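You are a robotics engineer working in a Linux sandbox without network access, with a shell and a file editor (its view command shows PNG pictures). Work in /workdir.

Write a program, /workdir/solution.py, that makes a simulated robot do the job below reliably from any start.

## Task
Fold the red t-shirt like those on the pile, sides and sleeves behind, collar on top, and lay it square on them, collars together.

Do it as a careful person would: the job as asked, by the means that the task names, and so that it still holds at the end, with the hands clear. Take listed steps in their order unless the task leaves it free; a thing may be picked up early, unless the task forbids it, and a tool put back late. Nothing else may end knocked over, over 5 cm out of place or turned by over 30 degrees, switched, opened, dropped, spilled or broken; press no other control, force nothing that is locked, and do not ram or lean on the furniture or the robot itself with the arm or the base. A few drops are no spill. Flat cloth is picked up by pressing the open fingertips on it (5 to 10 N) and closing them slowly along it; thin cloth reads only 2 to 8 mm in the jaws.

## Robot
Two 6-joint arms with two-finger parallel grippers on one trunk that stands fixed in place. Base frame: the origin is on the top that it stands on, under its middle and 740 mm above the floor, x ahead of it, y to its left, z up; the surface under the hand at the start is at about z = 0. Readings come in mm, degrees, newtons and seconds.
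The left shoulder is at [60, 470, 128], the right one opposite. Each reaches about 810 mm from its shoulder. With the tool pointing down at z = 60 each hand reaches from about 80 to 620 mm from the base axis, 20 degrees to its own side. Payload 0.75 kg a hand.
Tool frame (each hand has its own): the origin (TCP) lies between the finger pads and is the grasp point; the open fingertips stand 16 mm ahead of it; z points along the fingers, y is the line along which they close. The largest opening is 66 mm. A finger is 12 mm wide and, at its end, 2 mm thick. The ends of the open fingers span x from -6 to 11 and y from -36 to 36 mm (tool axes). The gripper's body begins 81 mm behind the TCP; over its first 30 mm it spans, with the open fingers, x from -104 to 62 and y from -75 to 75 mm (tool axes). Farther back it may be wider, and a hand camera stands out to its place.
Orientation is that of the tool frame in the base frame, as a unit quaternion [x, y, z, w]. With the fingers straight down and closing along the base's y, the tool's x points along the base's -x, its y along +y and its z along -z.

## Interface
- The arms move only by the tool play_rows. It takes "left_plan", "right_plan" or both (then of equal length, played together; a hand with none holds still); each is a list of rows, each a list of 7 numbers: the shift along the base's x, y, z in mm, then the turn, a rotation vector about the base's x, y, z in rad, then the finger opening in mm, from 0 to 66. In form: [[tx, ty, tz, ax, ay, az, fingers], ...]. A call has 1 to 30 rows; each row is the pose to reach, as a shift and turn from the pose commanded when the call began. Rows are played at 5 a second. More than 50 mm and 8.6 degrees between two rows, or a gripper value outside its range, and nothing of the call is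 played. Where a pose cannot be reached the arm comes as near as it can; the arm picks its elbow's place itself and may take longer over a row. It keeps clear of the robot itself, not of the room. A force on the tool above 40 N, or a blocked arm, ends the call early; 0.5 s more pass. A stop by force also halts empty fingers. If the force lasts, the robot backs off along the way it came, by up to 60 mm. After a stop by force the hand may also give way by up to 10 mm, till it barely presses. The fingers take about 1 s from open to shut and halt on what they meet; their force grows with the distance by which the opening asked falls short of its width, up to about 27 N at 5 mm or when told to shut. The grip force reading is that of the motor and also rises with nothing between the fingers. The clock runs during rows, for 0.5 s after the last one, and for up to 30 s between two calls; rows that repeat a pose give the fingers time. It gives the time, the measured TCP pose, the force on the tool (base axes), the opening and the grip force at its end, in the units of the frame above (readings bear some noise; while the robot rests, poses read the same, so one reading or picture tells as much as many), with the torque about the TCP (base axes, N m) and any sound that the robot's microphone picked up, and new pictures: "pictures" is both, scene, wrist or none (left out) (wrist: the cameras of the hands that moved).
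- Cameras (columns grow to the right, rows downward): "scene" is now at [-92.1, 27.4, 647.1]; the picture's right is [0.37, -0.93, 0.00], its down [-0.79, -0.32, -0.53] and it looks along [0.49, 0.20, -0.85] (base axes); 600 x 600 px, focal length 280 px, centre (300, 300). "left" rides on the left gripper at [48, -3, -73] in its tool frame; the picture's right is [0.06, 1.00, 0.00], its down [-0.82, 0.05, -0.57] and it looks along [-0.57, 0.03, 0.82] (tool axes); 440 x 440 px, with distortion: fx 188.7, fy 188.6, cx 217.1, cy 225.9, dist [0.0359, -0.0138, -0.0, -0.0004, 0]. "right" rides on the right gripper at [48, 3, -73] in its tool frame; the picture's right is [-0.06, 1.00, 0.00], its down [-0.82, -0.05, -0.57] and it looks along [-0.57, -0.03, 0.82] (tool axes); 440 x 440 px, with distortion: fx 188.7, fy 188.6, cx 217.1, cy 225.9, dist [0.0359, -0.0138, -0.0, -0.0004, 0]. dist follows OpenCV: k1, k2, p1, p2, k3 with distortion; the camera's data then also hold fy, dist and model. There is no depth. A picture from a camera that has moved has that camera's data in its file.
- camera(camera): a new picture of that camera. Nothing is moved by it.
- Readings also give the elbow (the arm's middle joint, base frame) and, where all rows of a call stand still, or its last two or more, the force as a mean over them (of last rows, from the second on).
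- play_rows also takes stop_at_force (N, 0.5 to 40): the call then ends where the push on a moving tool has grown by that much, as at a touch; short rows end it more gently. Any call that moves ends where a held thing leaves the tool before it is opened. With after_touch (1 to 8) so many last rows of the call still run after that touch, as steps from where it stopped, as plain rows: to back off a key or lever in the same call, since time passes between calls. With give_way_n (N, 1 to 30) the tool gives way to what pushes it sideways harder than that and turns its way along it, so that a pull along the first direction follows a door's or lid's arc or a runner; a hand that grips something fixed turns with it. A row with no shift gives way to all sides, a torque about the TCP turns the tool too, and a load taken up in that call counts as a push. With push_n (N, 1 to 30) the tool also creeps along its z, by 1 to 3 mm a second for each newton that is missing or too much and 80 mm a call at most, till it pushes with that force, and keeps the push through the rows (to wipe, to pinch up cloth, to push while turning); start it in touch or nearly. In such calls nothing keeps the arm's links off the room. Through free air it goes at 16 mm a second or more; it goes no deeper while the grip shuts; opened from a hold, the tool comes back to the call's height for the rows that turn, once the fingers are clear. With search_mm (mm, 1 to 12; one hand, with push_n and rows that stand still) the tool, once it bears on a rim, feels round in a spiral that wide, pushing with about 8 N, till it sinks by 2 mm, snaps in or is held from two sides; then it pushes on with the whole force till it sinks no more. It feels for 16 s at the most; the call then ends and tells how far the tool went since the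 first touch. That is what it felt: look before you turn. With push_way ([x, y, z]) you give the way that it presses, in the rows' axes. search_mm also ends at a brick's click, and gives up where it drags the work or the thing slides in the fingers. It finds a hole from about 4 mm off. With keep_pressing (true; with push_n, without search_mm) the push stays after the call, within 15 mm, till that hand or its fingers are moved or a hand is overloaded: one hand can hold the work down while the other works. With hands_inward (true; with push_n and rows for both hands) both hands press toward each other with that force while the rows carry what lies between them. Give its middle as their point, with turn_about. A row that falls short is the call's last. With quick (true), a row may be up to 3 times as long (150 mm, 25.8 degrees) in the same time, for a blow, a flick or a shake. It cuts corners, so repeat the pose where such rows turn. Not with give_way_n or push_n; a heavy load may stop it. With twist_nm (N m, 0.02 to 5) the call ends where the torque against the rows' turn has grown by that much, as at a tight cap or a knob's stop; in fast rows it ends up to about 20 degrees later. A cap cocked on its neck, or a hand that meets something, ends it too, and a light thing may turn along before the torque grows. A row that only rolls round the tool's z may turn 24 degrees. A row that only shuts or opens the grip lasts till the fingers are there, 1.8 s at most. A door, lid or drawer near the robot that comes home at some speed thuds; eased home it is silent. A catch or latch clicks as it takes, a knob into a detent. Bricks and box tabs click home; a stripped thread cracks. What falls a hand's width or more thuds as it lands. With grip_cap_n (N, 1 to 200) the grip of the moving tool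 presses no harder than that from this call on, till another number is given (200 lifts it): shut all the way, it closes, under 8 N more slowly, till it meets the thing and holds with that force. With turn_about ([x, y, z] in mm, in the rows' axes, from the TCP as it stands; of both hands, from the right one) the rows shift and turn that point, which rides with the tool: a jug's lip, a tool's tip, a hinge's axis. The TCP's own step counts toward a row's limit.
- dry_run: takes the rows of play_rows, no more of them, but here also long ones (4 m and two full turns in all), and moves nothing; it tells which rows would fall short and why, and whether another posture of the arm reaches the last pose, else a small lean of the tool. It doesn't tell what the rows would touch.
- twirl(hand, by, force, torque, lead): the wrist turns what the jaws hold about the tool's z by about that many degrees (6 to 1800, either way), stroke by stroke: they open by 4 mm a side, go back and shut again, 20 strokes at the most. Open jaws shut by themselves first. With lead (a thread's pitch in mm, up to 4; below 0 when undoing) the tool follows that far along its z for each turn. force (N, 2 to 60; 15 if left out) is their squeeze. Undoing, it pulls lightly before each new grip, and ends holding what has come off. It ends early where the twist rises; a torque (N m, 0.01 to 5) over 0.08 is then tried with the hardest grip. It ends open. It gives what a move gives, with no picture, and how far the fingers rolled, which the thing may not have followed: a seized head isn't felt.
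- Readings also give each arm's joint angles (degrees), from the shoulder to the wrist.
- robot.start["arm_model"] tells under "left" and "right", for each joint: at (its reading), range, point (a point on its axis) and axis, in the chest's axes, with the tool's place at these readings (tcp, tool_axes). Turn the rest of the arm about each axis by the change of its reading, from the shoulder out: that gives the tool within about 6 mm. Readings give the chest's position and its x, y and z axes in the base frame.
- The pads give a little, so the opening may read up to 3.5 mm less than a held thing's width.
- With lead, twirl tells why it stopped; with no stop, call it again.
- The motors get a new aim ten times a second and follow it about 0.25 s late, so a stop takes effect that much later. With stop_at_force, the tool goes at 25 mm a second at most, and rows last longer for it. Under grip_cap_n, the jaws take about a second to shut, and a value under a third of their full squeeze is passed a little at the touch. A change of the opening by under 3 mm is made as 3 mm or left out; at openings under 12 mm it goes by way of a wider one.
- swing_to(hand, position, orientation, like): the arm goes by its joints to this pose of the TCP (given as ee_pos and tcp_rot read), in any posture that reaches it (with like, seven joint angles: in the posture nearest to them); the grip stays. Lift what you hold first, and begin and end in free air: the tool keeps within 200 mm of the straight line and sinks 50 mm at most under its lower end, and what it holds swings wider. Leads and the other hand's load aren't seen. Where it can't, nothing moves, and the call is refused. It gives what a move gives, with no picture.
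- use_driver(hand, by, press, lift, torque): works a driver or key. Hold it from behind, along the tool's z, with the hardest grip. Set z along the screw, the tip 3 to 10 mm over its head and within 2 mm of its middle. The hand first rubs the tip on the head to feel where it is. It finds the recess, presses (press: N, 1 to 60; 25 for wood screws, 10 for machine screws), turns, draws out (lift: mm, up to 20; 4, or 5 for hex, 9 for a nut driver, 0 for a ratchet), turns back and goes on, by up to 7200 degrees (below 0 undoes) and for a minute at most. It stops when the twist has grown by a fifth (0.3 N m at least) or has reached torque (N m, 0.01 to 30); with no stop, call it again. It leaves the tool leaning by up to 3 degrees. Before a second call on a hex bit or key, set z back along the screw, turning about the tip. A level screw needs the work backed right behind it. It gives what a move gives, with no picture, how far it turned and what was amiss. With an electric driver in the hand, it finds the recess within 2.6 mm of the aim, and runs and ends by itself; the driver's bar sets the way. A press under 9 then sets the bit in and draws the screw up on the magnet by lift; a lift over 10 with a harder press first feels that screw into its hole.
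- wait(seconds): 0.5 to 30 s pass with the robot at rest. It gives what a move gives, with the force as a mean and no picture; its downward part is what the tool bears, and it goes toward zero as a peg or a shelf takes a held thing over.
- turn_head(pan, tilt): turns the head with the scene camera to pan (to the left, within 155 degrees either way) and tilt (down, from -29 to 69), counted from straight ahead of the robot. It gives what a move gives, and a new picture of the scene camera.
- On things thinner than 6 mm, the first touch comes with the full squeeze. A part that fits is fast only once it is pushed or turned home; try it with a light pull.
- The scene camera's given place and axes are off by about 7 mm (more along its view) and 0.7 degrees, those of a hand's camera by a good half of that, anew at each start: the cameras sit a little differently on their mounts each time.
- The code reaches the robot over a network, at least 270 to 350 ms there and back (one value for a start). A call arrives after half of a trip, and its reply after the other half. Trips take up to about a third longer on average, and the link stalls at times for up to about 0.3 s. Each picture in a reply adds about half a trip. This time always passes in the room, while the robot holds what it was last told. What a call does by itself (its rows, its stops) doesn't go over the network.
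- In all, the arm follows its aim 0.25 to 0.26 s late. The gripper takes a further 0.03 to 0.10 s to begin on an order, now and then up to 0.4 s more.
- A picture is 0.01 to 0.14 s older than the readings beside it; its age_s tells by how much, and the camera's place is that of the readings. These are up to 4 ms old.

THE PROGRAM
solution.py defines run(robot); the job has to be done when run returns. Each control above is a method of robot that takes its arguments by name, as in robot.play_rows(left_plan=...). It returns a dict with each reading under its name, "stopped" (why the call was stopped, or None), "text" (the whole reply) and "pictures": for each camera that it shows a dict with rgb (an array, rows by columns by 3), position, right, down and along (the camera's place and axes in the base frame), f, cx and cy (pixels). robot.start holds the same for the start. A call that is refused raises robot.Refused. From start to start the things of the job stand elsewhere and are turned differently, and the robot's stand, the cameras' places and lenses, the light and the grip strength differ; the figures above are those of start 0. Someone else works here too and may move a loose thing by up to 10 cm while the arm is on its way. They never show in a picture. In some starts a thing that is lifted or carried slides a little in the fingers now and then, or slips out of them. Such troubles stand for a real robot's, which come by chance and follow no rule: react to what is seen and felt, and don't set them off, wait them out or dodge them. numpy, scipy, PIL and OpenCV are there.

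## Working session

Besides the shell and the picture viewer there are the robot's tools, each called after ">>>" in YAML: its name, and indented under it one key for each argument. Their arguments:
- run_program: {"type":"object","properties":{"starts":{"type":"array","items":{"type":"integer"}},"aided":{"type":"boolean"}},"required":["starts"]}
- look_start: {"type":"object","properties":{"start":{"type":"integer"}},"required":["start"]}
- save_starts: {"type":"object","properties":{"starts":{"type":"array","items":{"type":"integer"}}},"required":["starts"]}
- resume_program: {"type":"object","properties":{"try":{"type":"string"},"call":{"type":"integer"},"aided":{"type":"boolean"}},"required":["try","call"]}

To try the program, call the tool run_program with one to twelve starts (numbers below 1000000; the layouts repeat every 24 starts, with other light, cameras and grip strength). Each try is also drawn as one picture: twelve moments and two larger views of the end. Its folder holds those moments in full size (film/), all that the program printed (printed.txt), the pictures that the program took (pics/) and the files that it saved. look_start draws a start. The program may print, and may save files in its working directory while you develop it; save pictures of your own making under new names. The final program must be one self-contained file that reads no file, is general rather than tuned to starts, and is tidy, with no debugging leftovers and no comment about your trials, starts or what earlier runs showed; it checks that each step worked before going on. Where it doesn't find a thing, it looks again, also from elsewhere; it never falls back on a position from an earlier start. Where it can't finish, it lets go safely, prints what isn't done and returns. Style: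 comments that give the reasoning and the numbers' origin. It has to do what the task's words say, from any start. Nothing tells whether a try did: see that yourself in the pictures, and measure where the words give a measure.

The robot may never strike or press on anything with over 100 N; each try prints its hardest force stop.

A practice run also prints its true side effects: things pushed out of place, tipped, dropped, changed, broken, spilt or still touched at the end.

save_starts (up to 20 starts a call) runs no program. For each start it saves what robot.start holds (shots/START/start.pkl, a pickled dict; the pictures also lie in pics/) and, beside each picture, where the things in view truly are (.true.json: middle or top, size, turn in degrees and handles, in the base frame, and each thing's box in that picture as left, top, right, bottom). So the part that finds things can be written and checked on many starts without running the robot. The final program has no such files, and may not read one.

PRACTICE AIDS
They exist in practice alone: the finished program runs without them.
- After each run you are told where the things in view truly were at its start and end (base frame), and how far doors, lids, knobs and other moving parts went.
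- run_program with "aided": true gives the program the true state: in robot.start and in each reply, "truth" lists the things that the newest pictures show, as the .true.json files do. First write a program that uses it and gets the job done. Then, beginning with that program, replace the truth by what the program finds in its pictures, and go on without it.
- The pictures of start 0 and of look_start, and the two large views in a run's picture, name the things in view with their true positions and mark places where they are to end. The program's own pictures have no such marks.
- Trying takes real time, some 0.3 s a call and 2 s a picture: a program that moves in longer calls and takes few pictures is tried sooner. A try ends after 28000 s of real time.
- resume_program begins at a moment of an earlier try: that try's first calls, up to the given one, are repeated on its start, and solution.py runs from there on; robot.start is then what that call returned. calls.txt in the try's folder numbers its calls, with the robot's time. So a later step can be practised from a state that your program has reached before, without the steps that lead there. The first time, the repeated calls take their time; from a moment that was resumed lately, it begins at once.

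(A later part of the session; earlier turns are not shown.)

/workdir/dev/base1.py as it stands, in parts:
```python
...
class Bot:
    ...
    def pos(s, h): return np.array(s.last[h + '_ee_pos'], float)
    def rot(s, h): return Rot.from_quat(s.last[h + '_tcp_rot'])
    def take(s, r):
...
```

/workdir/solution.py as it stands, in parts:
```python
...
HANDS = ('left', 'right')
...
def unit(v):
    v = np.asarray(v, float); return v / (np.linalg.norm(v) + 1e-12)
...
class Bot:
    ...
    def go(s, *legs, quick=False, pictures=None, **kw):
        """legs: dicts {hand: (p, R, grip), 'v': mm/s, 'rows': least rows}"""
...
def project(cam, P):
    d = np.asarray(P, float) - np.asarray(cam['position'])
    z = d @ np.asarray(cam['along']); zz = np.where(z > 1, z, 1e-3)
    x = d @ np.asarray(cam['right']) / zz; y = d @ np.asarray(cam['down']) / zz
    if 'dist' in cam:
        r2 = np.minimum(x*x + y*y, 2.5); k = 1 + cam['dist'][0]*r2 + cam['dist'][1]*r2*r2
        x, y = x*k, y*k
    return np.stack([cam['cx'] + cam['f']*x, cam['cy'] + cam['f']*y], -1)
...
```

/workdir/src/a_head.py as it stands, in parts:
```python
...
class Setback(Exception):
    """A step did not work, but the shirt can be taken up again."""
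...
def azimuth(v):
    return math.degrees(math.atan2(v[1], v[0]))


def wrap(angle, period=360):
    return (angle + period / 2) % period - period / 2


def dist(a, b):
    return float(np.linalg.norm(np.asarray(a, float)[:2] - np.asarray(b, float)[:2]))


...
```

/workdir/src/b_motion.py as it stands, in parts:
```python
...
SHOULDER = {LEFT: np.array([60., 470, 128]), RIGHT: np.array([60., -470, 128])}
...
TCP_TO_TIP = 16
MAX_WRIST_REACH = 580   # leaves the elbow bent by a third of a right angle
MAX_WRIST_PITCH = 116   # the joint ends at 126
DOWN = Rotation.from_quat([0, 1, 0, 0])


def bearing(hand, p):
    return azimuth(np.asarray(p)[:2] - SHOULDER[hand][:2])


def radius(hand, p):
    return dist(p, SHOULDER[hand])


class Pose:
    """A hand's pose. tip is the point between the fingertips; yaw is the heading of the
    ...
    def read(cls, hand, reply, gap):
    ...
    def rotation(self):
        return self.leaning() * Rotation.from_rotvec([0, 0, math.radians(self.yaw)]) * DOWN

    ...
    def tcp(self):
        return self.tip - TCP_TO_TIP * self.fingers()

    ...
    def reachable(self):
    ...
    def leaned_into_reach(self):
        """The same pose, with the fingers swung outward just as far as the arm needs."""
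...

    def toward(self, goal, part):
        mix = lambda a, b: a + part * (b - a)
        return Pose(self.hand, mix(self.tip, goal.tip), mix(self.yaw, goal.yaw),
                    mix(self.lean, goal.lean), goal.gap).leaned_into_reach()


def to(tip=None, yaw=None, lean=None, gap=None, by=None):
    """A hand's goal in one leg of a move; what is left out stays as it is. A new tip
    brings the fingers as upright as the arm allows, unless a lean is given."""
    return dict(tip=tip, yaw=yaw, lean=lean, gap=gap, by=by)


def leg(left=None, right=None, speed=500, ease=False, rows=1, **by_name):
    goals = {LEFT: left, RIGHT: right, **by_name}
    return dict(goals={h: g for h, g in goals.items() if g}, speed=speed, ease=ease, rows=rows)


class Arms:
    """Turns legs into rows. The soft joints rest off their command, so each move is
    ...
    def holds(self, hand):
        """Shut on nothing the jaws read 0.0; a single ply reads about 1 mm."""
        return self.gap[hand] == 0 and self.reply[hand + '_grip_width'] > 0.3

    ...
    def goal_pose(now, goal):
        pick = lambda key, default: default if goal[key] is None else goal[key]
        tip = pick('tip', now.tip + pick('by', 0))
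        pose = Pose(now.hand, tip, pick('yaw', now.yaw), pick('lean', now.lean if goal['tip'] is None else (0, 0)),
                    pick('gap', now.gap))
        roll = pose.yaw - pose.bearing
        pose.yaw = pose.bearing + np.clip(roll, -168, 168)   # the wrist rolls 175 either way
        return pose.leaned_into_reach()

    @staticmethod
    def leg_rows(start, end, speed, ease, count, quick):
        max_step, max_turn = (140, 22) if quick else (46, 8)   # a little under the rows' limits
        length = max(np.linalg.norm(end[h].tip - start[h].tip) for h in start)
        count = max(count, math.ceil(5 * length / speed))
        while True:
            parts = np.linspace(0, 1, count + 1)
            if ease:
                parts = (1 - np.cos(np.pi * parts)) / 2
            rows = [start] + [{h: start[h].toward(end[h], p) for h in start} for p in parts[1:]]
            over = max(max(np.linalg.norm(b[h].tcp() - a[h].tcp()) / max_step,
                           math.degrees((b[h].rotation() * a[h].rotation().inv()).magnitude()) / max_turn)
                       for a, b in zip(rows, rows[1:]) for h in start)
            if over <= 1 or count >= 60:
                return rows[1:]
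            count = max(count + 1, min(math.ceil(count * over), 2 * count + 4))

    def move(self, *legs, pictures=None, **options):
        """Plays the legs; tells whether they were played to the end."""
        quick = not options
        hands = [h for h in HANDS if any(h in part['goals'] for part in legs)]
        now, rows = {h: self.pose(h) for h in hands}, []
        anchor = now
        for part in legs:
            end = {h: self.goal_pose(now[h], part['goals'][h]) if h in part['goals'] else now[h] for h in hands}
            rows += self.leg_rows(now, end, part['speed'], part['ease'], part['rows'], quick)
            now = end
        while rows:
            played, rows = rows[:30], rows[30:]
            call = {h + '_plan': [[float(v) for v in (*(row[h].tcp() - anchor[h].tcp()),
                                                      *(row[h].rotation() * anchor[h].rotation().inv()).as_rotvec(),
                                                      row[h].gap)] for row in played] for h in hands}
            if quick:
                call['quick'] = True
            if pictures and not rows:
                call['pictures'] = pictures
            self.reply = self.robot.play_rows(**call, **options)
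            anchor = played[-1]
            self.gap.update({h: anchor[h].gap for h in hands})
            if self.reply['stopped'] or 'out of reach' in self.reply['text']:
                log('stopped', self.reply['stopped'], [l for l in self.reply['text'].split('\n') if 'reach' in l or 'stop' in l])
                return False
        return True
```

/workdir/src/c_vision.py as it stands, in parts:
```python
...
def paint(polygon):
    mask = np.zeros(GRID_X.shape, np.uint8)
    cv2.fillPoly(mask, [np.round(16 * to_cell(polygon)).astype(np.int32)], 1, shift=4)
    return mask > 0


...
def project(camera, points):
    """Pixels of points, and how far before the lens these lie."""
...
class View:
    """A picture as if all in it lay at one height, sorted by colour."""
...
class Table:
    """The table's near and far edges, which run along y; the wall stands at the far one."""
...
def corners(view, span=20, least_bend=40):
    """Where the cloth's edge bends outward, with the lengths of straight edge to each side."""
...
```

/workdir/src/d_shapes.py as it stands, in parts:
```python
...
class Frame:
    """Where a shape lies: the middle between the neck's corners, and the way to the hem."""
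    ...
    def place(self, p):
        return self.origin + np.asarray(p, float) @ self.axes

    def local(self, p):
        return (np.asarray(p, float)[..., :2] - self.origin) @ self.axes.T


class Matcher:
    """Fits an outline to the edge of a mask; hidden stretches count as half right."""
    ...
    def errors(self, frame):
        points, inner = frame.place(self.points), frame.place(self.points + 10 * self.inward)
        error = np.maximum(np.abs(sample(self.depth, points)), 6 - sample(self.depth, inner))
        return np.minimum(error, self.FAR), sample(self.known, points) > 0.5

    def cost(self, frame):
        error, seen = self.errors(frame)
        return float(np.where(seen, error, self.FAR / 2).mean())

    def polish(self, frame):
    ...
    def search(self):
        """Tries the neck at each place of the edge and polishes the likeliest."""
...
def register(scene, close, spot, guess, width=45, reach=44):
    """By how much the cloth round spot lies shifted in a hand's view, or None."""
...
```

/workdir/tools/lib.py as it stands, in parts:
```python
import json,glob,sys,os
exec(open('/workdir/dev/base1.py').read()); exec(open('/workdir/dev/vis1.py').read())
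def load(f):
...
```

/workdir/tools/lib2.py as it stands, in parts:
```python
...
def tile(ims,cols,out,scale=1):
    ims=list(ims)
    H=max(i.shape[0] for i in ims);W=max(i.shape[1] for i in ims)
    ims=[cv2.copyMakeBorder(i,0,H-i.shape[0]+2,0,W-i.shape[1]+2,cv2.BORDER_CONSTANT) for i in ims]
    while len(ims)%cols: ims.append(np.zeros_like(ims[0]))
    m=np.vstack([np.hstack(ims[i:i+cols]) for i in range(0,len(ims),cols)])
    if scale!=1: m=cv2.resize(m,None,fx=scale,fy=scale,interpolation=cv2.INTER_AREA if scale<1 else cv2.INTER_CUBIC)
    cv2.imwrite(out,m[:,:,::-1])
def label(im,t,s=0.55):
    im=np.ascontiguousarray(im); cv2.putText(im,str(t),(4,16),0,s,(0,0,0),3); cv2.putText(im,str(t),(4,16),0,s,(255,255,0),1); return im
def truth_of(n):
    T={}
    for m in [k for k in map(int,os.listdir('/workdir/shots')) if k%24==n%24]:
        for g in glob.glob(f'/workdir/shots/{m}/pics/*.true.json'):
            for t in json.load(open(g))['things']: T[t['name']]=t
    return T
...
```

View /workdir/out/a.png

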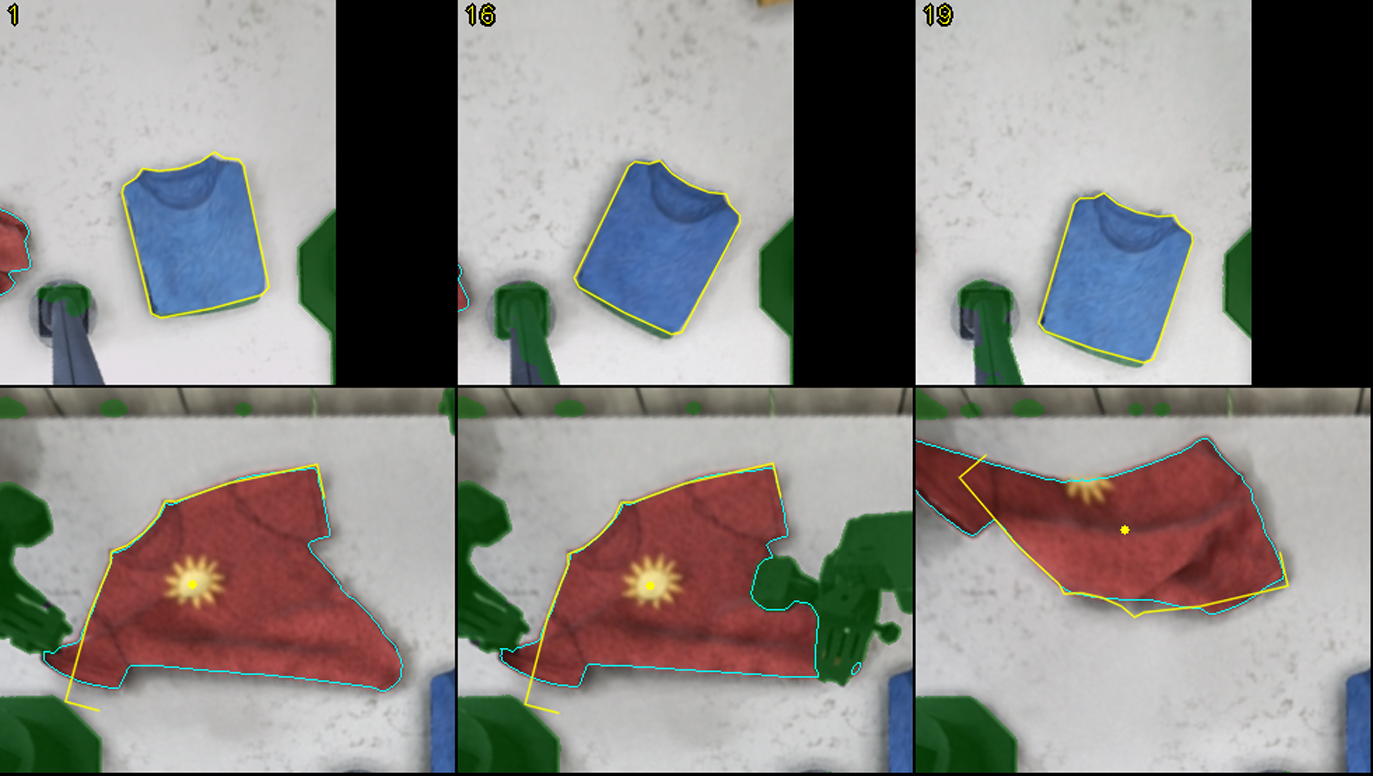

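```bash
cd /workdir/src; python3 - <<'E'
s=open('b_motion.py').read()
s=s.replace("MAX_WRIST_REACH = 580   # leaves the elbow bent by a third of a right angle","MAX_WRIST_REACH = 586   # leaves the elbow bent by 30 degrees")
s=s.replace('''    def toward(self, goal, part):
        mix = lambda a, b: a + part * (b - a)
        return Pose(self.hand, mix(self.tip, goal.tip), mix(self.yaw, goal.yaw),
                    mix(self.lean, goal.lean), goal.gap).leaned_into_reach()
''','''    def toward(self, goal, part, swing=False):
        """Part of the way to the goal: straight, or swinging round the arm's foot."""
        mix = lambda a, b: a + part * (b - a)
        tip = mix(self.tip, goal.tip)
        if swing:
            out = mix(radius(self.hand, self.tip), radius(self.hand, goal.tip))
            tip[:2] = SHOULDER[self.hand][:2] + out * way(mix(self.bearing, goal.bearing))
        pose = Pose(self.hand, tip, mix(self.yaw, goal.yaw), mix(self.lean, goal.lean), goal.gap)
        pose.yaw = pose.bearing + np.clip(pose.yaw - pose.bearing, -MAX_ROLL, MAX_ROLL)
        return pose.leaned_into_reach()

    def balls(self):
        """The hand as balls: their middles and radii."""
        return self.tcp() + self.rotation().apply(HAND_BALLS[:, :3]), HAND_BALLS[:, 3]
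''')
s=s.replace('''DOWN = Rotation.from_quat([0, 1, 0, 0])
''','''MAX_ROLL = 168          # the joint ends at 175
DOWN = Rotation.from_quat([0, 1, 0, 0])
# The hand's rail, its block, its camera and its wrist, as [x, y, z, radius] in tool axes.
HAND_BALLS = np.array([[0, 46, -84, 36], [0, -46, -84, 36], [-80, 0, -116, 30], [44, 0, -84, 22],
                       [0, 0, -140, 36], [0, 0, -200, 42]], float)
''')
s=s.replace('''def leg(left=None, right=None, speed=500, ease=False, rows=1, **by_name):
    goals = {LEFT: left, RIGHT: right, **by_name}
    return dict(goals={h: g for h, g in goals.items() if g}, speed=speed, ease=ease, rows=rows)
''','''class Leg:
    """A stretch of a move: the hands' goals, at what mean speed, in how many rows at least."""

    def __init__(self, goals=None, speed=500, rows=1, ease=False, swing=False):
        self.goals, self.speed, self.rows, self.ease, self.swing = goals or {}, speed, rows, ease, swing
''')
s=s.replace('''        roll = pose.yaw - pose.bearing
        pose.yaw = pose.bearing + np.clip(roll, -168, 168)   # the wrist rolls 175 either way
        return pose.leaned_into_reach()
''','''        return pose.toward(pose, 1)
''')
s=s.replace("def leg_rows(start, end, speed, ease, count, quick):","def leg_rows(start, end, leg, quick):")
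s=s.replace("count = max(count, math.ceil(5 * length / speed))","count = max(leg.rows, math.ceil(5 * length / leg.speed))")
s=s.replace("            if ease:\n","            if leg.ease:\n").replace("start[h].toward(end[h], p) for","start[h].toward(end[h], p, leg.swing) for")
s=s.replace("any(h in part['goals'] for part in legs)","any(h in leg.goals for leg in legs)")
s=s.replace('''        for part in legs:
            end = {h: self.goal_pose(now[h], part['goals'][h]) if h in part['goals'] else now[h] for h in hands}
            rows += self.leg_rows(now, end, part['speed'], part['ease'], part['rows'], quick)
''','''        for leg in legs:
            end = {h: self.goal_pose(now[h], leg.goals.get(h, to())) for h in hands}
            rows += self.leg_rows(now, end, leg, quick)
''')
open('b_motion.py','w').write(s)
E
cat > e_skills.py <<'E'
# ---------------------------------------------------------------- seeing and taking hold

HEAD = dict(pan=15, tilt=55)   # shows the table from the left arm's foot to the pile
PARKED = {LEFT: (250, 590, 210), RIGHT: (230, -430, 210)}   # out of the head camera's way
POLE_RADIUS, FOOT_RADIUS, FOOT_HEIGHT = 30, 65, 180   # the head's pole and an arm's foot
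TRAVEL_HEIGHT = 125   # over the heap, the pile and the bowl
HOVER = 40            # near enough to aim, far enough to see round the fingers
PRESS = 6             # N


class Grip:
    """A place to pinch: the jaws close along `closing`, give or take `slack` degrees."""

    def __init__(self, spot, closing, slack=25, gap=48, height=0, yaw=None, width=45):
        self.spot, self.closing, self.slack, self.gap = np.array(spot, float), closing, slack, gap
        self.height, self.yaw, self.width = height, yaw, width

    @classmethod
    def on(cls, corner, inset=18, **more):
        return cls(corner.point + inset * corner.inward, azimuth(corner.inward), **more)


class Worker:
    """Looks, pinches and lets go. Places are as the head camera sees them."""

    def __init__(self, robot):
        self.robot, self.arms = robot, Arms(robot)
        self.table = None
        self.sightings = []

    def picture(self, name='scene'):
        pictures = self.arms.reply.get('pictures') or {}
        return pictures.get(name) or self.robot.camera(camera=name)['pictures'][name]

    def look(self, height=3.0):
        return View(self.picture(), height, self.table)

    def survey(self):
        self.arms.reply = self.robot.turn_head(**HEAD)
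        self.table = Table(View(self.picture()))

    def shift(self, hand, spot):
        """Arm and head camera disagree by up to 25 mm. This is what the hands' cameras have
        shown of that so far, carried over to spot: a share common to both arms, a share of
        each arm, and one that changes over the table."""
        def alike(hand_a, a, hand_b, b):
            return 80 + (hand_a == hand_b) * (50 + 70 * math.exp(-(dist(a, b) / 260) ** 2 / 2))
        if not self.sightings:
            return np.zeros(2)
        among = [[alike(*a[:2], *b[:2]) for b in self.sightings] for a in self.sightings]
        weights = np.linalg.solve(among + 12 * np.eye(len(among)), [alike(hand, spot, *s[:2]) for s in self.sightings])
        return weights @ [s[2] for s in self.sightings]

    def aim(self, hand, spot, z):
        return at(np.asarray(spot)[:2] + self.shift(hand, spot), z)

    def place_of(self, hand):
        tip = self.arms.pose(hand).tip
        return at(tip[:2] - self.shift(hand, tip), tip[2])

    def room(self, pose, other=None):
        """The least gap between the hand and the wall, table, pole, own foot or other hand."""
        middles, radii = pose.balls()
        from_foot = np.linalg.norm(middles[:, :2] - SHOULDER[pose.hand][:2], axis=1) - FOOT_RADIUS
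        gaps = [self.table.far - middles[:, 0], middles[:, 2] - pose.tip[2],
                np.linalg.norm(middles[:, :2], axis=1) - POLE_RADIUS,
                np.maximum(from_foot, middles[:, 2] - FOOT_HEIGHT)]
        if other:
            gaps += [np.linalg.norm(middles - m, axis=1) - r for m, r in zip(*other.balls())]
        return float((np.array(gaps) - radii).min())

    def pinch_pose(self, hand, grip, other=None):
        """Both fingertips must meet the cloth together, so the hand leans only about the
        line of closing. Returns the pose and its drawback, or None if there is none."""
        tip = self.aim(hand, grip.spot, grip.height)
        heading = bearing(hand, tip)
        best = None
        for turn in np.linspace(-grip.slack, grip.slack, 7):
            for side in (90, -90):
                roll = wrap(grip.closing + turn + side - heading)
                for swing in (0, 8, 16, 24, 32, 40, 48, 56, -10, -20, -30):
                    pose = Pose(hand, tip, heading + roll, swing * way(roll), grip.gap)
                    if abs(roll) > MAX_ROLL or not pose.reachable():
                        continue
                    wish = abs(roll) if grip.yaw is None else 3 * abs(pose.yaw - grip.yaw)
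                    drawback = 0.6 * abs(turn) + abs(swing) + 0.08 * wish
                    if best and drawback > best[1]:
                        continue
                    room = self.room(pose, other)
                    drawback += 2 * max(0, 30 - room)
                    if room > 4 and (not best or drawback < best[1]):
                        best = pose, drawback
        return best

    def travel(self, poses, pictures=None):
        """Up, round the arms' feet and down to the poses."""
        high = max([TRAVEL_HEIGHT] + [p.tip[2] for p in poses.values()])
        up = {h: to(by=[0, 0, max(0, TRAVEL_HEIGHT - self.arms.pose(h).tip[2])]) for h in poses}
        goal = lambda p, z: to(at(p.tip, z), p.yaw, p.lean, p.gap)
        return self.arms.move(Leg(up), Leg({h: goal(p, high) for h, p in poses.items()}, 600, swing=True),
                              Leg({h: goal(p, p.tip[2]) for h, p in poses.items()}, 400), pictures=pictures)

    def park(self, *hands):
        self.travel({h: Pose(h, PARKED[h], bearing(h, PARKED[h]), gap=48) for h in hands}, 'scene')

    def pinch(self, view, grips):
        """Pinches the cloth of the view with each hand that has a grip."""
        poses = {}
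        for hand, grip in grips.items():
            other = next(h for h in HANDS if h != hand)
            found = self.pinch_pose(hand, grip, poses.get(other) if other in grips else self.arms.pose(other))
            if not found:
                raise Setback(f'the {hand} hand cannot reach the cloth')
            poses[hand] = found[0]
        raised = lambda p, z: Pose(p.hand, p.tip + [0, 0, z], p.yaw, p.lean, p.gap)
        if not self.travel({h: raised(p, HOVER) for h, p in poses.items()}, 'both'):
            raise Setback('the way to the cloth was not free')
        for hand, grip in grips.items():
            close = View(self.picture(hand), grip.height + 3, self.table)
            shift = register(view, close, grip.spot, self.shift(hand, grip.spot), grip.width)
            log('pinch', hand, grip.spot.round(), 'yaw', round(poses[hand].yaw), poses[hand].lean.round(), 'guess', self.shift(hand, grip.spot).round(), 'shift', shift)
            if shift is None:
                raise Setback('the cloth is not where it was seen')
            self.sightings.append((hand, grip.spot, shift))
            poses[hand].tip[:2] = grip.spot + shift
        each = lambda goal: {h: goal(p) for h, p in poses.items()}
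        self.arms.move(Leg(each(lambda p: to(p.tip + [0, 0, 20], p.yaw, p.lean))),
                       Leg(each(lambda p: to(p.tip + [0, 0, 5], p.yaw, p.lean))), Leg(rows=4),
                       Leg(each(lambda p: to(gap=0))), Leg(), push_n=PRESS, push_way=[0, 0, -1])
        state(self, 'pinched', *grips)
        if not all(self.arms.holds(h) for h in grips):
            raise Setback('the fingers shut on nothing')

    def let_go(self, *hands, pictures=None):
        self.arms.move(Leg({h: to(gap=48) for h in hands}), Leg({h: to(by=[0, 0, 60]) for h in hands}, 200), pictures=pictures)

    def check_hold(self, *hands):
        if not all(self.arms.holds(h) for h in hands):
            raise Setback('the cloth slipped out')


E
cat > f_spread.py <<'E'
# ---------------------------------------------------------------- spreading the shirt

SHOULDER_HOLD = np.array([58., 122])   # 20 mm inside the shoulder's edge


def best_corner(view):
    """The likeliest true corner of the shirt. A cuff shows as a straight 100 mm between two
    corners; its upper one is the sharper and has the longer edge beside it."""
    found = corners(view)
    ranked = []
    for before, corner, after in zip(found[-1:] + found[:-1], found, found[1:] + found[:1]):
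        score = min(corner.bend, 90) + 0.3 * min(*corner.sides, 60)
        for mate, side in ((before, 0), (after, 1)):
            span = dist(corner.point, mate.point)
            if 84 < span < 112 and corner.sides[side] > 0.85 * span and min(corner.bend, mate.bend) > 50:
                score += 60 + 0.2 * min(corner.sides[1 - side], 50)
        ranked.append((score, corner))
    return [corner for _, corner in sorted(ranked, key=lambda pair: -pair[0])]


def find_top(view):
    """The shirt's frame if collar, both shoulders and a sleeve lie open, else None."""
    matcher = Matcher(view.cloth, view.known, SHIRT_TOP)
    frame = matcher.search()
    if frame is None:
        return None
    error, seen = matcher.errors(frame)
    across = matcher.points[:, 1]
    middle = np.abs(across) < 140
    sleeve = min(error[side * across >= 140].mean() for side in (1, -1))
    log('top', frame.origin.round(), round(frame.angle), round(float(error[middle & seen].mean()), 1), round(float(seen[middle].mean()), 2), round(float(sleeve), 1))
    return frame if seen[middle].mean() > 0.8 and error[middle & seen].mean() < 3 and sleeve < 5.5 else None


class Spreader(Worker):
    def trail(self):
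        """Hangs the shirt from the left hand, so that it untangles, and trails it out over
        the table: the corner farthest from the hand then lies at the tip."""
        self.arms.move(Leg({LEFT: to(by=[0, 0, 130])}, 300),
                       Leg({LEFT: to([260, 220, 440], 0)}, 400, swing=True),
                       Leg({LEFT: to([310, -20, 560], -30)}, 300), Leg(rows=2),
                       Leg({LEFT: to([310, 0, 450])}, 200),
                       Leg({LEFT: to([305, 160, 420], 0)}, 300),
                       Leg({LEFT: to([290, 380, 250])}, 300),
                       Leg({LEFT: to([270, 530, 110])}, 250), pictures='scene')
        self.check_hold(LEFT)

    def far_corner(self, view, avoid=None):
        held = self.place_of(LEFT)
        found = [c for c in corners(view) if avoid is None or dist(c.point, avoid) > 80]
        for corner in sorted(found, key=lambda c: -dist(c.point, held)):
            if dist(corner.point, held) > 330 and self.pinch_pose(RIGHT, Grip.on(corner, slack=40)):
                return corner
        return None

    def lay_across(self):
        """Stretches the shirt between the hands and draws it down toward the robot."""
        width = 0.96 * np.linalg.norm(self.place_of(LEFT) - self.place_of(RIGHT))
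        far = min(self.table.far - 55, 510)
        near = max(far - 360, 135)
        left = 320

        def both(x, z, y=left, narrower=0, z_right=None):
            return {LEFT: to(self.aim(LEFT, [x, y], z), 0),
                    RIGHT: to(self.aim(RIGHT, [x, y - width + narrower], z_right or z), 10)}
        self.arms.move(Leg(both(300, 170, 480, 20), 300), Leg(both(far - 40, 420), 280, ease=True), Leg(both(far, 350), 150),
                       Leg(both((far + near) / 2, 190), 280), Leg(both(near, 45, z_right=70), 250), pictures='scene')
        log('width', round(width))
        self.check_hold(LEFT, RIGHT)

    def open_top(self):
        """From any heap to a lie in which both shoulders can be pinched."""
        view = self.look()
        corner = next(c for c in best_corner(view) if self.pinch_pose(LEFT, Grip.on(c)))
        self.pinch(view, {LEFT: Grip.on(corner, width=35, yaw=azimuth(corner.inward) + 90)})
        self.trail()
        state(self, 'trailed', LEFT)
        last = None
        for _ in range(3):
            view = self.look()
            corner = self.far_corner(view, last)
            if corner is None:
                self.trail()
                last = None
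                continue
            self.pinch(view, {RIGHT: Grip.on(corner, 12, slack=40, gap=44, width=35)})
            self.lay_across()
            state(self, 'across', LEFT, RIGHT)
            last = self.place_of(RIGHT)
            self.let_go(RIGHT)
            self.park(RIGHT)
            view = self.look()
            frame = find_top(view)
            if frame:
                return view, frame
        raise Setback('the shirt did not open')

    def flat_frame(self):
        """Where the shirt is to lie: collar near, hem short of the wall, between the left
        arm's foot and the pile, and slanted so that the right hand reaches the far end."""
        spare = np.clip((self.table.far - 520) / 80, 0, 1)
        return Frame([68 + 42 * spare, 195 + 20 * spare], -3 - 7 * spare)

    def lay_flat(self, view, frame):
        hold = V('hold', SHOULDER_HOLD)
        spots = sorted([frame.place(hold), frame.place(hold * MIRROR)], key=lambda p: -p[1])
        down = frame.angle
        self.let_go(LEFT)
        self.pinch(view, {RIGHT: Grip(spots[1], down - 10, 35), LEFT: Grip(spots[0], down, 20, yaw=-50)})
        goal = self.flat_frame()
        half = 0.49 * dist(*spots)

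        def both(ahead, z):
            return {LEFT: to(self.aim(LEFT, goal.place([ahead, half]), z), goal.angle - 95),
                    RIGHT: to(self.aim(RIGHT, goal.place([ahead, -half]), z), goal.angle + 80)}
        far = min(LENGTH + 10, (self.table.far - 30 - goal.place([0, half])[0]))
        self.arms.move(Leg({h: to(by=[0, 0, 90]) for h in HANDS}, 250), Leg(both(far - 110, 440), 250), Leg(both(far, 420), 110, ease=True),
                       Leg(rows=3), pictures='scene')
        self.check_hold(LEFT, RIGHT)
        state(self, 'hung', LEFT, RIGHT)
        self.arms.move(Leg(both(far - 5, 360), 200), Leg(both(hold[0] + 50, 50), 250), Leg(both(hold[0], 14), 150), pictures='scene')
        state(self, 'laid', LEFT, RIGHT)
        self.check_hold(LEFT, RIGHT)
        self.let_go(LEFT, RIGHT)
        self.park(LEFT, RIGHT)
        view = self.look()
        matcher = Matcher(view.cloth, view.known, SHIRT)
        frame = matcher.polish(matcher.polish(goal))
        log('flat', frame.origin.round(), round(frame.angle), round(matcher.cost(frame), 1))
        return view, frame


E
cat > z_exp.py <<'E'
class Folder(Spreader):
    def carry_over(self, hand, target, apex, z=14, lean=0):
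        start = self.arms.pose(hand)
        end = self.aim(hand, target, z)
        d = unit((end - start.tip)[:2])
        legs = []
        for f, h in ((0.12, 0.5), (0.5, 1), (0.85, 0.6), (1, 0)):
            tip = start.tip + f * (end - start.tip) + [0, 0, apex * h]
            legs.append(Leg({hand: to(tip, lean=lean * f * way(azimuth(-d) - bearing(hand, tip)))}, 180))
        self.arms.move(*legs, pictures='scene')
        state(self, 'carried', hand)
        self.let_go(hand)
        self.park(hand)

    def fold_point(self, frame, p, side, closing, F=86, follow=False, lean=0, gap=44):
        view = self.look()
        p = np.array(p, float) * [1, side]
        spot = frame.place(p)
        if follow:
            cs = [c for c in corners(view) if side * frame.local(c.point)[1] > F + 15]
            c = min(cs, key=lambda c: dist(c.point, spot), default=None)
            if c is None or dist(c.point, spot) > 90:
                log('no corner'); return
            grip = Grip.on(c, 16, gap=gap, slack=35)
        else:
            grip = Grip(spot, frame.angle + side * closing, 30, gap=gap)
        self.pinch(view, {LEFT: grip})
        target = frame.place([p[0], side * 2 * F - p[1]])
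        self.carry_over(LEFT, target, 0.65 * (abs(p[1]) - F) + 8, lean=lean)


def run(robot):
    job = Folder(robot)
    setup(job)
    try:
        job.survey()
        log('table', job.table.near, job.table.far)
        job.park(LEFT, RIGHT)
        view, frame = job.open_top()
        view, frame = job.lay_flat(view, frame)
        mode = KEY % 4
        lean = [0, 35, 0][KEY % 3]
        log('mode', mode, 'lean', lean)
        cuff, hem = [146, 208], [425, 143]
        for side in (-1, 1):
            if mode == 0:
                job.fold_point(frame, cuff, side, 60, lean=lean)
                job.fold_point(frame, hem, side, 45, follow=True, lean=lean)
            elif mode == 1:
                job.fold_point(frame, hem, side, 45, follow=True, lean=lean)
                job.fold_point(frame, [115, 231], side, 75, follow=True, lean=lean)
            elif mode == 2:
                job.fold_point(frame, [184, 185], side, 30, lean=lean)
                job.fold_point(frame, hem, side, 45, follow=True, lean=lean)
            else:
                job.fold_point(frame, [270, 148], side, 90, lean=lean)
                job.fold_point(frame, [115, 231], side, 75, follow=True, lean=lean)
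    except Setback as why:
        log('SETBACK', why)
    print('end', job.arms.reply['time_s'], LOG[-1][:100])
E
cat > y_debug.py <<'E'
import time
LOG, T0, JOB, KEY, VARIANT = [], time.time(), None, 0, {}
def log(*a):
    line = ' '.join(str(x) for x in a)
    if JOB: line = '%5.1f #%d ' % (JOB.arms.reply['time_s'], JOB.calls) + line
    LOG.append(line)
    if JOB:
        with open('log.txt', 'a') as f: f.write(line + '\n')
def V(name, default):
    return VARIANT.get(name, default)
def state(job, tag, *hands):
    r = job.arms.reply
    t = [t for t in r.get('truth') or [] if t['name'].startswith('red')]
    log(tag, 'real %.0f' % (time.time() - T0), *['%s %s F%s w%s/%s' % (h[0], job.arms.pose(h).tip.round(), np.round(r[h + '_force']), r[h + '_grip_width'], r[h + '_finger_force']) for h in hands],
        *([np.array(t[0]['own_corners']).astype(int).tolist(), t[0]['neck'], t[0]['lies_open']] if t else []))
class Counted:
    def __init__(s, robot, job): s.robot, s.job, s.start, s.Refused = robot, job, robot.start, robot.Refused
    def __getattr__(s, name):
        def call(**kw):
            r = getattr(s.robot, name)(**kw); s.job.calls += 1
            return r
        return call
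def setup(job):
    global JOB, KEY
    JOB = job; job.calls = 0
    job.robot = job.arms.robot = Counted(job.robot, job)
    t = [t for t in job.robot.start.get('truth') or [] if t['name'].startswith('red')]
    if t:
        n = min(range(24), key=lambda n: dist(HEAPS[n], t[0]['centre']))
        KEY = ORDER.index(n) if n in ORDER else n
        log('layout', n, 'key', KEY)
ORDER = [0, 1, 3, 4, 6, 7, 8, 9, 10, 13, 16, 17]
E
cd ..; python3 - <<'E'
exec(open('/workdir/tools/lib2.py').read())
H=[[int(v) for v in truth_of(n)['red t-shirt']['centre'][:2]] for n in range(24)]
open('src/y_debug.py','a').write('HEAPS = %s\n\n\n'%H); print(H)
E
cat > tools/build.sh <<'E'
#!/bin/bash
cd /workdir; cat src/[a-y]_*.py src/${1:-z_exp.py} > solution.py; python3 -m py_compile solution.py && echo built
E
chmod +x tools/build.sh; tools/build.sh
```

```text
[[222, 184], [90, 149], [51, 211], [169, 197], [93, 211], [141, 243], [129, 221], [105, 160], [74, 167], [22, 209], [144, 50], [174, 90], [120, 107], [56, 166], [110, 143], [112, 170], [15, 179], [243, 183], [92, 149], [81, 205], [12, 156], [101, 155], [152, 136], [85, 159]]
built
```

```bash
cd /workdir; cat > tools/mock.py <<'E'
import sys,os,json,pickle,numpy as np,cv2,math,time
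from scipy.spatial.transform import Rotation as Rot
os.makedirs('/tmp/mock',exist_ok=True); os.chdir('/tmp/mock')
if os.path.exists('log.txt'): os.remove('log.txt')
S={}; exec(compile(open('/workdir/solution.py').read(),'/workdir/solution.py','exec'),S)
B={}; exec(open('/workdir/dev/base1.py').read(),B)
FAR=float(sys.argv[1]) if len(sys.argv)>1 else 620
PILE=[float(x) for x in sys.argv[2:5]] or [150,-180,10]
G=S['GRID']; paint=S['paint']; Frame=S['Frame']
scene=json.load(open('/workdir/runs/007_start9/pics/001_scene.json'))
def load(f):
    c=json.load(open(f+'.json')); c['rgb']=cv2.imread(f+'.png')[:,:,::-1].copy(); return c
T9=S['Table'](S['View'](load('/workdir/runs/007_start9/pics/001_scene')))
def mask(n,dx=0,dy=0):
    m=S['View'](load(f'/workdir/runs/007_start9/pics/{n}_scene'),3,T9).cloth
    return np.roll(m,(-dx//2,-dy//2),(0,1))
class Mock:
    class Refused(Exception): pass
    def __init__(s):
        st=pickle.load(open('/workdir/shots/9/start.pkl','rb')); s.wcam={h:st['pictures'][h] for h in('left','right')}
        s.p={h:np.array(st[h+'_ee_pos']) for h in s.wcam}; s.R={h:Rot.from_quat(st[h+'_tcp_rot']) for h in s.wcam}
        s.rel={h:{k:s.R[h].inv().apply(np.array(s.wcam[h][k])-(s.p[h] if k=='position' else 0)) for k in('position','right','down','along')} for h in s.wcam}
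        s.g={h:66 for h in s.wcam}; s.t=0; s.cloth=mask('001'); s.sun=None; s.start=s.reply(['scene'])
    def render(s,cam):
        tex=np.full(G.shape[:2]+(3,),200,np.uint8); tex[G[...,0]>FAR]=(150,140,120); tex[G[...,0]<FAR-750]=(160,100,100)
        tex[s.cloth]=(150,55,55)
        if s.sun is not None: tex[np.linalg.norm(G-s.sun,axis=-1)<35]=(210,180,80)
        n=600 if 'dist' not in cam or cam['dist'] is None else 440
        u,v=np.meshgrid(np.arange(n),np.arange(n)); x=(u-cam['cx'])/cam['f']; y=(v-cam['cy'])/cam['f']
        d=np.array(cam['along'])+x[...,None]*np.array(cam['right'])+y[...,None]*np.array(cam['down']); p=np.array(cam['position'])
        def lay(tex,z,border):
            P=p+d*((z-p[2])/np.minimum(d[...,2],-1e-3))[...,None]; c=np.clip(S['to_cell'](P),-99,9999).astype(np.float32)
            return cv2.remap(tex,c[...,0],c[...,1],cv2.INTER_LINEAR,borderValue=border)
        im=lay(tex,3,(150,140,120))
        f=Frame(np.array(PILE[:2])+108*S['way'](PILE[2]),PILE[2]+180)
        if p[2]>45: im[lay(paint(f.place(S['FOLDED'])).astype(np.uint8),40,0)>0]=(60,100,180)
        if p[2]>65 and getattr(s,'top',None) is not None: im[lay(s.top.astype(np.uint8),58,0)>0]=(150,55,55)
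        return dict(cam,rgb=im)
    def reply(s,pics=()):
        r=dict(time_s=s.t,stopped=None,text='',pictures={})
        for h in s.p:
            r.update({h+'_ee_pos':s.p[h].tolist(),h+'_tcp_rot':s.R[h].as_quat().tolist(),h+'_grip_width':s.g[h] or 2.0,h+'_force':[0,0,0],h+'_finger_force':0})
        for n in pics:
            cam=scene if n=='scene' else dict(s.wcam[n],**{k:s.R[n].apply(v)+(s.p[n] if k=='position' else 0) for k,v in s.rel[n].items()})
            r['pictures'][n]=s.render(cam)
        return r
    def turn_head(s,pan,tilt): s.t+=1.5; return s.reply(['scene'])
    def camera(s,camera): return s.reply([camera])
    def wait(s,seconds): s.t+=seconds; return s.reply()
    def play_rows(s,left_plan=None,right_plan=None,pictures=None,quick=False,**kw):
        plans={h:p for h,p in(('left',left_plan),('right',right_plan)) if p}
        p0=dict(s.p);R0=dict(s.R); n=len(next(iter(plans.values()))); assert 1<=n<=30
        k=3 if quick else 1; worst={}
        def note(key,val):
            if key not in worst or val<worst[key][0]: worst[key]=(val,i,{h:s.p[h].round().tolist() for h in plans})
        for i in range(n):
            for h,pl in plans.items():
                p=p0[h]+pl[i][:3]; R=Rot.from_rotvec(pl[i][3:6])*R0[h]
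                assert np.linalg.norm(p-s.p[h])<=50*k and np.degrees((R*s.R[h].inv()).magnitude())<=8.6*k,(h,i,p,s.p[h])
                s.p[h],s.R[h],s.g[h]=p,R,pl[i][6]; assert 0<=pl[i][6]<=66
                q=B['ik'](h,p,R)
                if q is None: note(h+' UNREACHABLE',-1)
                else:
                    if q[4]<12: note(h+' wrist near straight',q[4])
                    if q[4]>122 or abs(q[5])>172 or abs(q[3])>80 or not -100<q[1]<68 or q[2]>172: note(h+' joints %s'%q.round(),-1)
            r=s.reply(); P={h:S['Pose'].read(h,r,0) for h in s.p}
            for h in plans:
                room=S['JOB'].room(P[h],P['left' if h=='right' else 'right']) if S.get('JOB') and S['JOB'].table else 99
                if room<12: note(h+' room',round(room))
        for key,v in list(worst.items())[:4]: S['log']('   !!',key,v)
        s.t+=n/5+0.9
        return s.reply({None:[],'scene':['scene'],'wrist':list(plans),'both':['scene',*plans]}[pictures])
m=Mock(); st=S['state']
def state(job,tag,*hands):
    st(job,tag,*hands); tip=job.arms.pose('left').tip
    if tag=='trailed': m.cloth=mask('006',-40,80)
    if tag=='across': m.cloth=mask('012',int(tip[0]-209),int(tip[1]-408)); m.sun=np.array([326+tip[0]-209,245+tip[1]-408])
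    if tag=='laid': m.cloth=paint(job.flat_frame().place(S['SHIRT'])); m.sun=None
    if 'mock_state' in S: S['mock_state'](m,job,tag)
    if 'scene' in job.arms.reply['pictures']: job.arms.reply=m.reply(['scene'])
S['state']=state
t0=time.time(); S['run'](m); print(open('log.txt').read()); print('cpu',time.time()-t0)
E
python3 tools/mock.py 620 2>&1 | cut -c1-200 | head -70
```

```text
end 97.6  95.3 #37    !! left room (3, 1, {'left': [525.0, 306.0, 158.0]})
  1.5 #1 table -132.0 620.0
  5.5 #3 pinch left [ 32. 303.] yaw -39 [0. 0.] guess [0. 0.] shift [0. 0.]
  8.0 #4 pinched real 1 l [ 32. 303.   5.] F[0 0 0] w2.0/0
  8.0 #4    !! left room (-39, 12, {'left': [303.0, -6.0, 563.0]})
 16.0 #6 trailed real 1 l [270. 530. 110.] F[0 0 0] w2.0/0
 18.7 #7 pinch right [295.  68.] yaw 141 [2. 8.] guess [0. 0.] shift [0. 0.]
 21.2 #8 pinched real 1 r [295.  68.   5.] F[0 0 0] w2.0/0
 27.3 #9 width 456
 27.3 #9 across real 1 l [150. 320.  45.] F[0 0 0] w2.0/0 r [ 150. -136.   70.] F[0 0 0] w2.0/0
 30.7 #11 top [343. 217.] -136 0.8 1.0 1.9
 34.7 #13 pinch right [385.  88.] yaw 112 [20. 25.] guess [0. 0.] shift [0. 0.]
 34.7 #13 pinch left [217. 265.] yaw -46 [0. 0.] guess [0. 0.] shift [0. 0.]
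 37.2 #14 pinched real 2 r [385.  88.   5.] F[0 0 0] w2.0/0 l [217. 265.   5.] F[0 0 0] w2.0/0
 37.2 #14    !! right room (-34, 16, {'left': [560.0, 260.0, 431.0], 'right': [519.0, 8.0, 424.0]})
 37.2 #14    !! left room (-4, 16, {'left': [560.0, 260.0, 431.0], 'right': [519.0, 8.0, 424.0]})
 42.1 #15 hung real 2 l [571. 255. 420.] F[0 0 0] w2.0/0 r [529.  20. 420.] F[0 0 0] w2.0/0
 42.1 #15    !! left room (7, 0, {'left': [559.0, 260.0, 402.0], 'right': [517.0, 9.0, 396.0]})
 42.1 #15    !! right room (-23, 0, {'left': [559.0, 260.0, 402.0], 'right': [517.0, 9.0, 396.0]})
 46.0 #16 laid real 2 l [188. 323.  14.] F[0 0 0] w2.0/0 r [146.  87.  14.] F[0 0 0] w2.0/0
 50.2 #18 flat [110. 214.] -10 0.9
 50.2 #18 mode 0 lean 0
 53.5 #19 pinch left [218. -16.] yaw -160 [ 0. -0.] guess [0. 0.] shift [0. 0.]
 56.0 #20 pinched real 2 l [218. -16.   5.] F[0 0 0] w2.0/0
 58.9 #21 carried real 2 l [260. 224.  14.] F[0 0 0] w2.0/0
 66.4 #24 pinch left [504.   0.] yaw -2 [23. 22.] guess [0. 0.] shift [0. 0.]
 68.9 #25 pinched real 3 l [504.   0.   5.] F[0 0 0] w2.0/0
 68.9 #25    !! left room (-9, 6, {'left': [523.0, 113.0, 30.0]})
 71.2 #26 carried real 3 l [524. 112.  14.] F[0 0 0] w2.0/0
 71.2 #26    !! left room (-9, 0, {'left': [523.0, 113.0, 30.0]})
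 72.7 #27    !! left room (-4, 1, {'left': [530.0, 241.0, 155.0]})
 77.5 #29 pinch left [290. 394.] yaw -40 [ 0. -0.] guess [0. 0.] shift [0. 0.]
 80.0 #30 pinched real 3 l [290. 394.   5.] F[0 0 0] w2.0/0
 82.9 #31 carried real 3 l [247. 153.  14.] F[0 0 0] w2.0/0
 89.0 #34 pinch left [554. 281.] yaw -46 [ 29. -14.] guess [0. 0.] shift [0. 0.]
 91.5 #35 pinched real 3 l [554. 281.   5.] F[0 0 0] w2.0/0
 91.5 #35    !! left room (-16, 1, {'left': [551.0, 268.0, 45.0]})
 93.8 #36 carried real 3 l [534. 169.  14.] F[0 0 0] w2.0/0
 93.8 #36    !! left room (1, 0, {'left': [534.0, 169.0, 30.0]})
 95.3 #37    !! left room (3, 1, {'left': [525.0, 306.0, 158.0]})

cpu 3.194556951522827
```

```bash
cd /workdir; python3 - <<'E'
s=open('src/e_skills.py').read()
s=s.replace("def __init__(self, spot, closing, slack=25, gap=48, height=0, yaw=None, width=45):","def __init__(self, spot, closing, slack=25, gap=48, height=0, yaw=None, width=45, then=None):")
s=s.replace("self.height, self.yaw, self.width = height, yaw, width","self.height, self.yaw, self.width, self.then = height, yaw, width, then")
s=s.replace("middles[:, 2] - pose.tip[2],","middles[:, 2] - min(pose.tip[2], PILE_HEIGHT),")
s=s.replace('''                    room = self.room(pose, other)
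''','''                    room = self.room(pose, other)
                    if grip.then is not None:
                        later = Pose(hand, self.aim(hand, grip.then, grip.height), pose.yaw).leaned_into_reach()
                        room = min(room, self.room(later), MAX_ROLL + 20 - abs(later.yaw - later.bearing))
''')
open('src/e_skills.py','w').write(s)
s=open('src/f_spread.py').read()
s=s.replace("Grip.on(corner, 12, slack=40, gap=44, width=35)","Grip.on(corner, 12, slack=40, gap=44, width=35, yaw=azimuth(corner.inward) - 90)")
open('src/f_spread.py','w').write(s)
s=open('src/z_exp.py').read()
s=s.replace('''        self.pinch(view, {LEFT: grip})
        target = frame.place([p[0], side * 2 * F - p[1]])
''','''        target = grip.then = frame.place([p[0], side * 2 * F - p[1]])
        self.pinch(view, {LEFT: grip})
''').replace("gap=gap, slack=35","gap=gap, slack=50")
open('src/z_exp.py','w').write(s)
E
tools/build.sh; for f in 620 520 570 670; do echo == $f; python3 tools/mock.py $f 2>&1 | cut -c1-200 | grep -E '!!|SETB|pinch |Error|line'; done
```

```text
built
== 620
end 98.19999999999997  95.9 #37    !! left room (10, 1, {'left': [525.0, 306.0, 158.0]})
  5.5 #3 pinch left [ 32. 303.] yaw -39 [0. 0.] guess [0. 0.] shift [0. 0.]
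 18.5 #7 pinch right [295.  68.] yaw -39 [ 3. 10.] guess [0. 0.] shift [0. 0.]
 33.9 #13 pinch right [385.  88.] yaw 112 [20. 25.] guess [0. 0.] shift [0. 0.]
 33.9 #13 pinch left [217. 265.] yaw -46 [0. 0.] guess [0. 0.] shift [0. 0.]
 52.7 #19 pinch left [218. -16.] yaw -160 [ 0. -0.] guess [0. 0.] shift [0. 0.]
 66.2 #24 pinch left [504.   0.] yaw -181 [21. 22.] guess [0. 0.] shift [0. 0.]
 77.9 #29 pinch left [290. 394.] yaw -40 [ 0. -0.] guess [0. 0.] shift [0. 0.]
 89.6 #34 pinch left [554. 281.] yaw -58 [ 19. -14.] guess [0. 0.] shift [0. 0.]
 92.1 #35    !! left room (-6, 1, {'left': [551.0, 268.0, 45.0]})
 94.4 #36    !! left room (11, 0, {'left': [534.0, 169.0, 30.0]})
 95.9 #37    !! left room (10, 1, {'left': [525.0, 306.0, 158.0]})
== 520
end 61.900000000000006  61.9 #23 SETBACK the left hand cannot reach the cloth
  5.5 #3 pinch left [ 32. 303.] yaw -39 [0. 0.] guess [0. 0.] shift [0. 0.]
 18.5 #7 pinch right [295.  68.] yaw -39 [ 3. 10.] guess [0. 0.] shift [0. 0.]
 21.0 #8    !! left room (-30, 11, {'left': [464.0, 321.0, 366.0], 'right': [461.0, -141.0, 364.0]})
 21.0 #8    !! right room (4, 11, {'left': [464.0, 321.0, 366.0], 'right': [461.0, -141.0, 364.0]})
 33.7 #13 pinch right [369.  88.] yaw 100 [19. 15.] guess [0. 0.] shift [0. 0.]
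 33.7 #13 pinch left [201. 265.] yaw -46 [0. 0.] guess [0. 0.] shift [0. 0.]
 36.2 #14    !! left room (7, 15, {'left': [483.0, 295.0, 433.0], 'right': [469.0, 41.0, 425.0]})
 40.9 #15    !! left room (-13, 1, {'left': [481.0, 294.0, 375.0], 'right': [464.0, 42.0, 368.0]})
 51.9 #19 pinch left [203. -21.] yaw -153 [ 0. -0.] guess [0. 0.] shift [0. 0.]
 61.9 #23 SETBACK the left hand cannot reach the cloth
== 570
end 62.5  62.5 #23 SETBACK the left hand cannot reach the cloth
  5.5 #3 pinch left [ 32. 303.] yaw -39 [0. 0.] guess [0. 0.] shift [0. 0.]
 18.5 #7 pinch right [295.  68.] yaw -39 [ 3. 10.] guess [0. 0.] shift [0. 0.]
 21.0 #8    !! left room (-4, 12, {'left': [505.0, 322.0, 365.0], 'right': [502.0, -142.0, 363.0]})
 33.9 #13 pinch right [385.  88.] yaw 112 [20. 25.] guess [0. 0.] shift [0. 0.]
 33.9 #13 pinch left [217. 265.] yaw -46 [0. 0.] guess [0. 0.] shift [0. 0.]
 41.3 #15    !! left room (8, 1, {'left': [524.0, 274.0, 374.0], 'right': [492.0, 24.0, 368.0]})
 52.5 #19 pinch left [212. -18.] yaw -157 [ 0. -0.] guess [0. 0.] shift [0. 0.]
 62.5 #23 SETBACK the left hand cannot reach the cloth
== 670
  5.5 #3 pinch left [ 32. 303.] yaw -39 [0. 0.] guess [0. 0.] shift [0. 0.]
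 18.5 #7 pinch right [295.  68.] yaw -39 [ 3. 10.] guess [0. 0.] shift [0. 0.]
 33.9 #13 pinch right [385.  88.] yaw 112 [20. 25.] guess [0. 0.] shift [0. 0.]
 33.9 #13 pinch left [217. 265.] yaw -46 [0. 0.] guess [0. 0.] shift [0. 0.]
 52.7 #19 pinch left [218. -16.] yaw -160 [ 0. -0.] guess [0. 0.] shift [0. 0.]
 65.6 #24 pinch left [504.   0.] yaw -1 [22. 23.] guess [0. 0.] shift [0. 0.]
 76.7 #29 pinch left [290. 394.] yaw -40 [ 0. -0.] guess [0. 0.] shift [0. 0.]
 88.4 #34 pinch left [554. 281.] yaw -58 [ 0. -0.] guess [0. 0.] shift [0. 0.]
```

```bash
cd /workdir; cat > /tmp/a.py <<'E'
exec(open('/workdir/tools/lib2.py').read())
# rectify the wall on planes x = back + gap from two cameras; the plank gaps coincide at the true gap
res=[]
for n,f1,f2 in [(9,'runs/007_start9/pics/001_scene','runs/007_start9/pics/000_left'),(4,'runs/007_start4/pics/001_scene','runs/007_start4/pics/000_left'),(1,'runs/007_start1/pics/001_scene','runs/007_start1/pics/000_left'),(9,'runs/007_start9/pics/001_scene','runs/007_start9/pics/000_right')]:
    back=truth_of(n)['softener bottle']['centre'][0]+70
    a,b=load(f1),load(f2); ims=[]
    for gap in (0,40,80):
        Z,Y=np.meshgrid(np.arange(260,-20,-2.),np.arange(700,-500,-2.),indexing='ij'); P=np.dstack([np.full_like(Z,back+gap),Y,Z])
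        o=[]
        for c in (a,b):
            uv=project(c,P)[0].astype(np.float32); o.append(cv2.cvtColor(cv2.remap(c['rgb'],uv[...,0],uv[...,1],1),cv2.COLOR_RGB2GRAY))
        res.append(label(np.dstack([o[0],o[1],o[1]]),(n,gap,f2[-5:])))
tile(res,3,'out/a.png',0.85)
E
python3 /tmp/a.py
```

```text
(no output)
```

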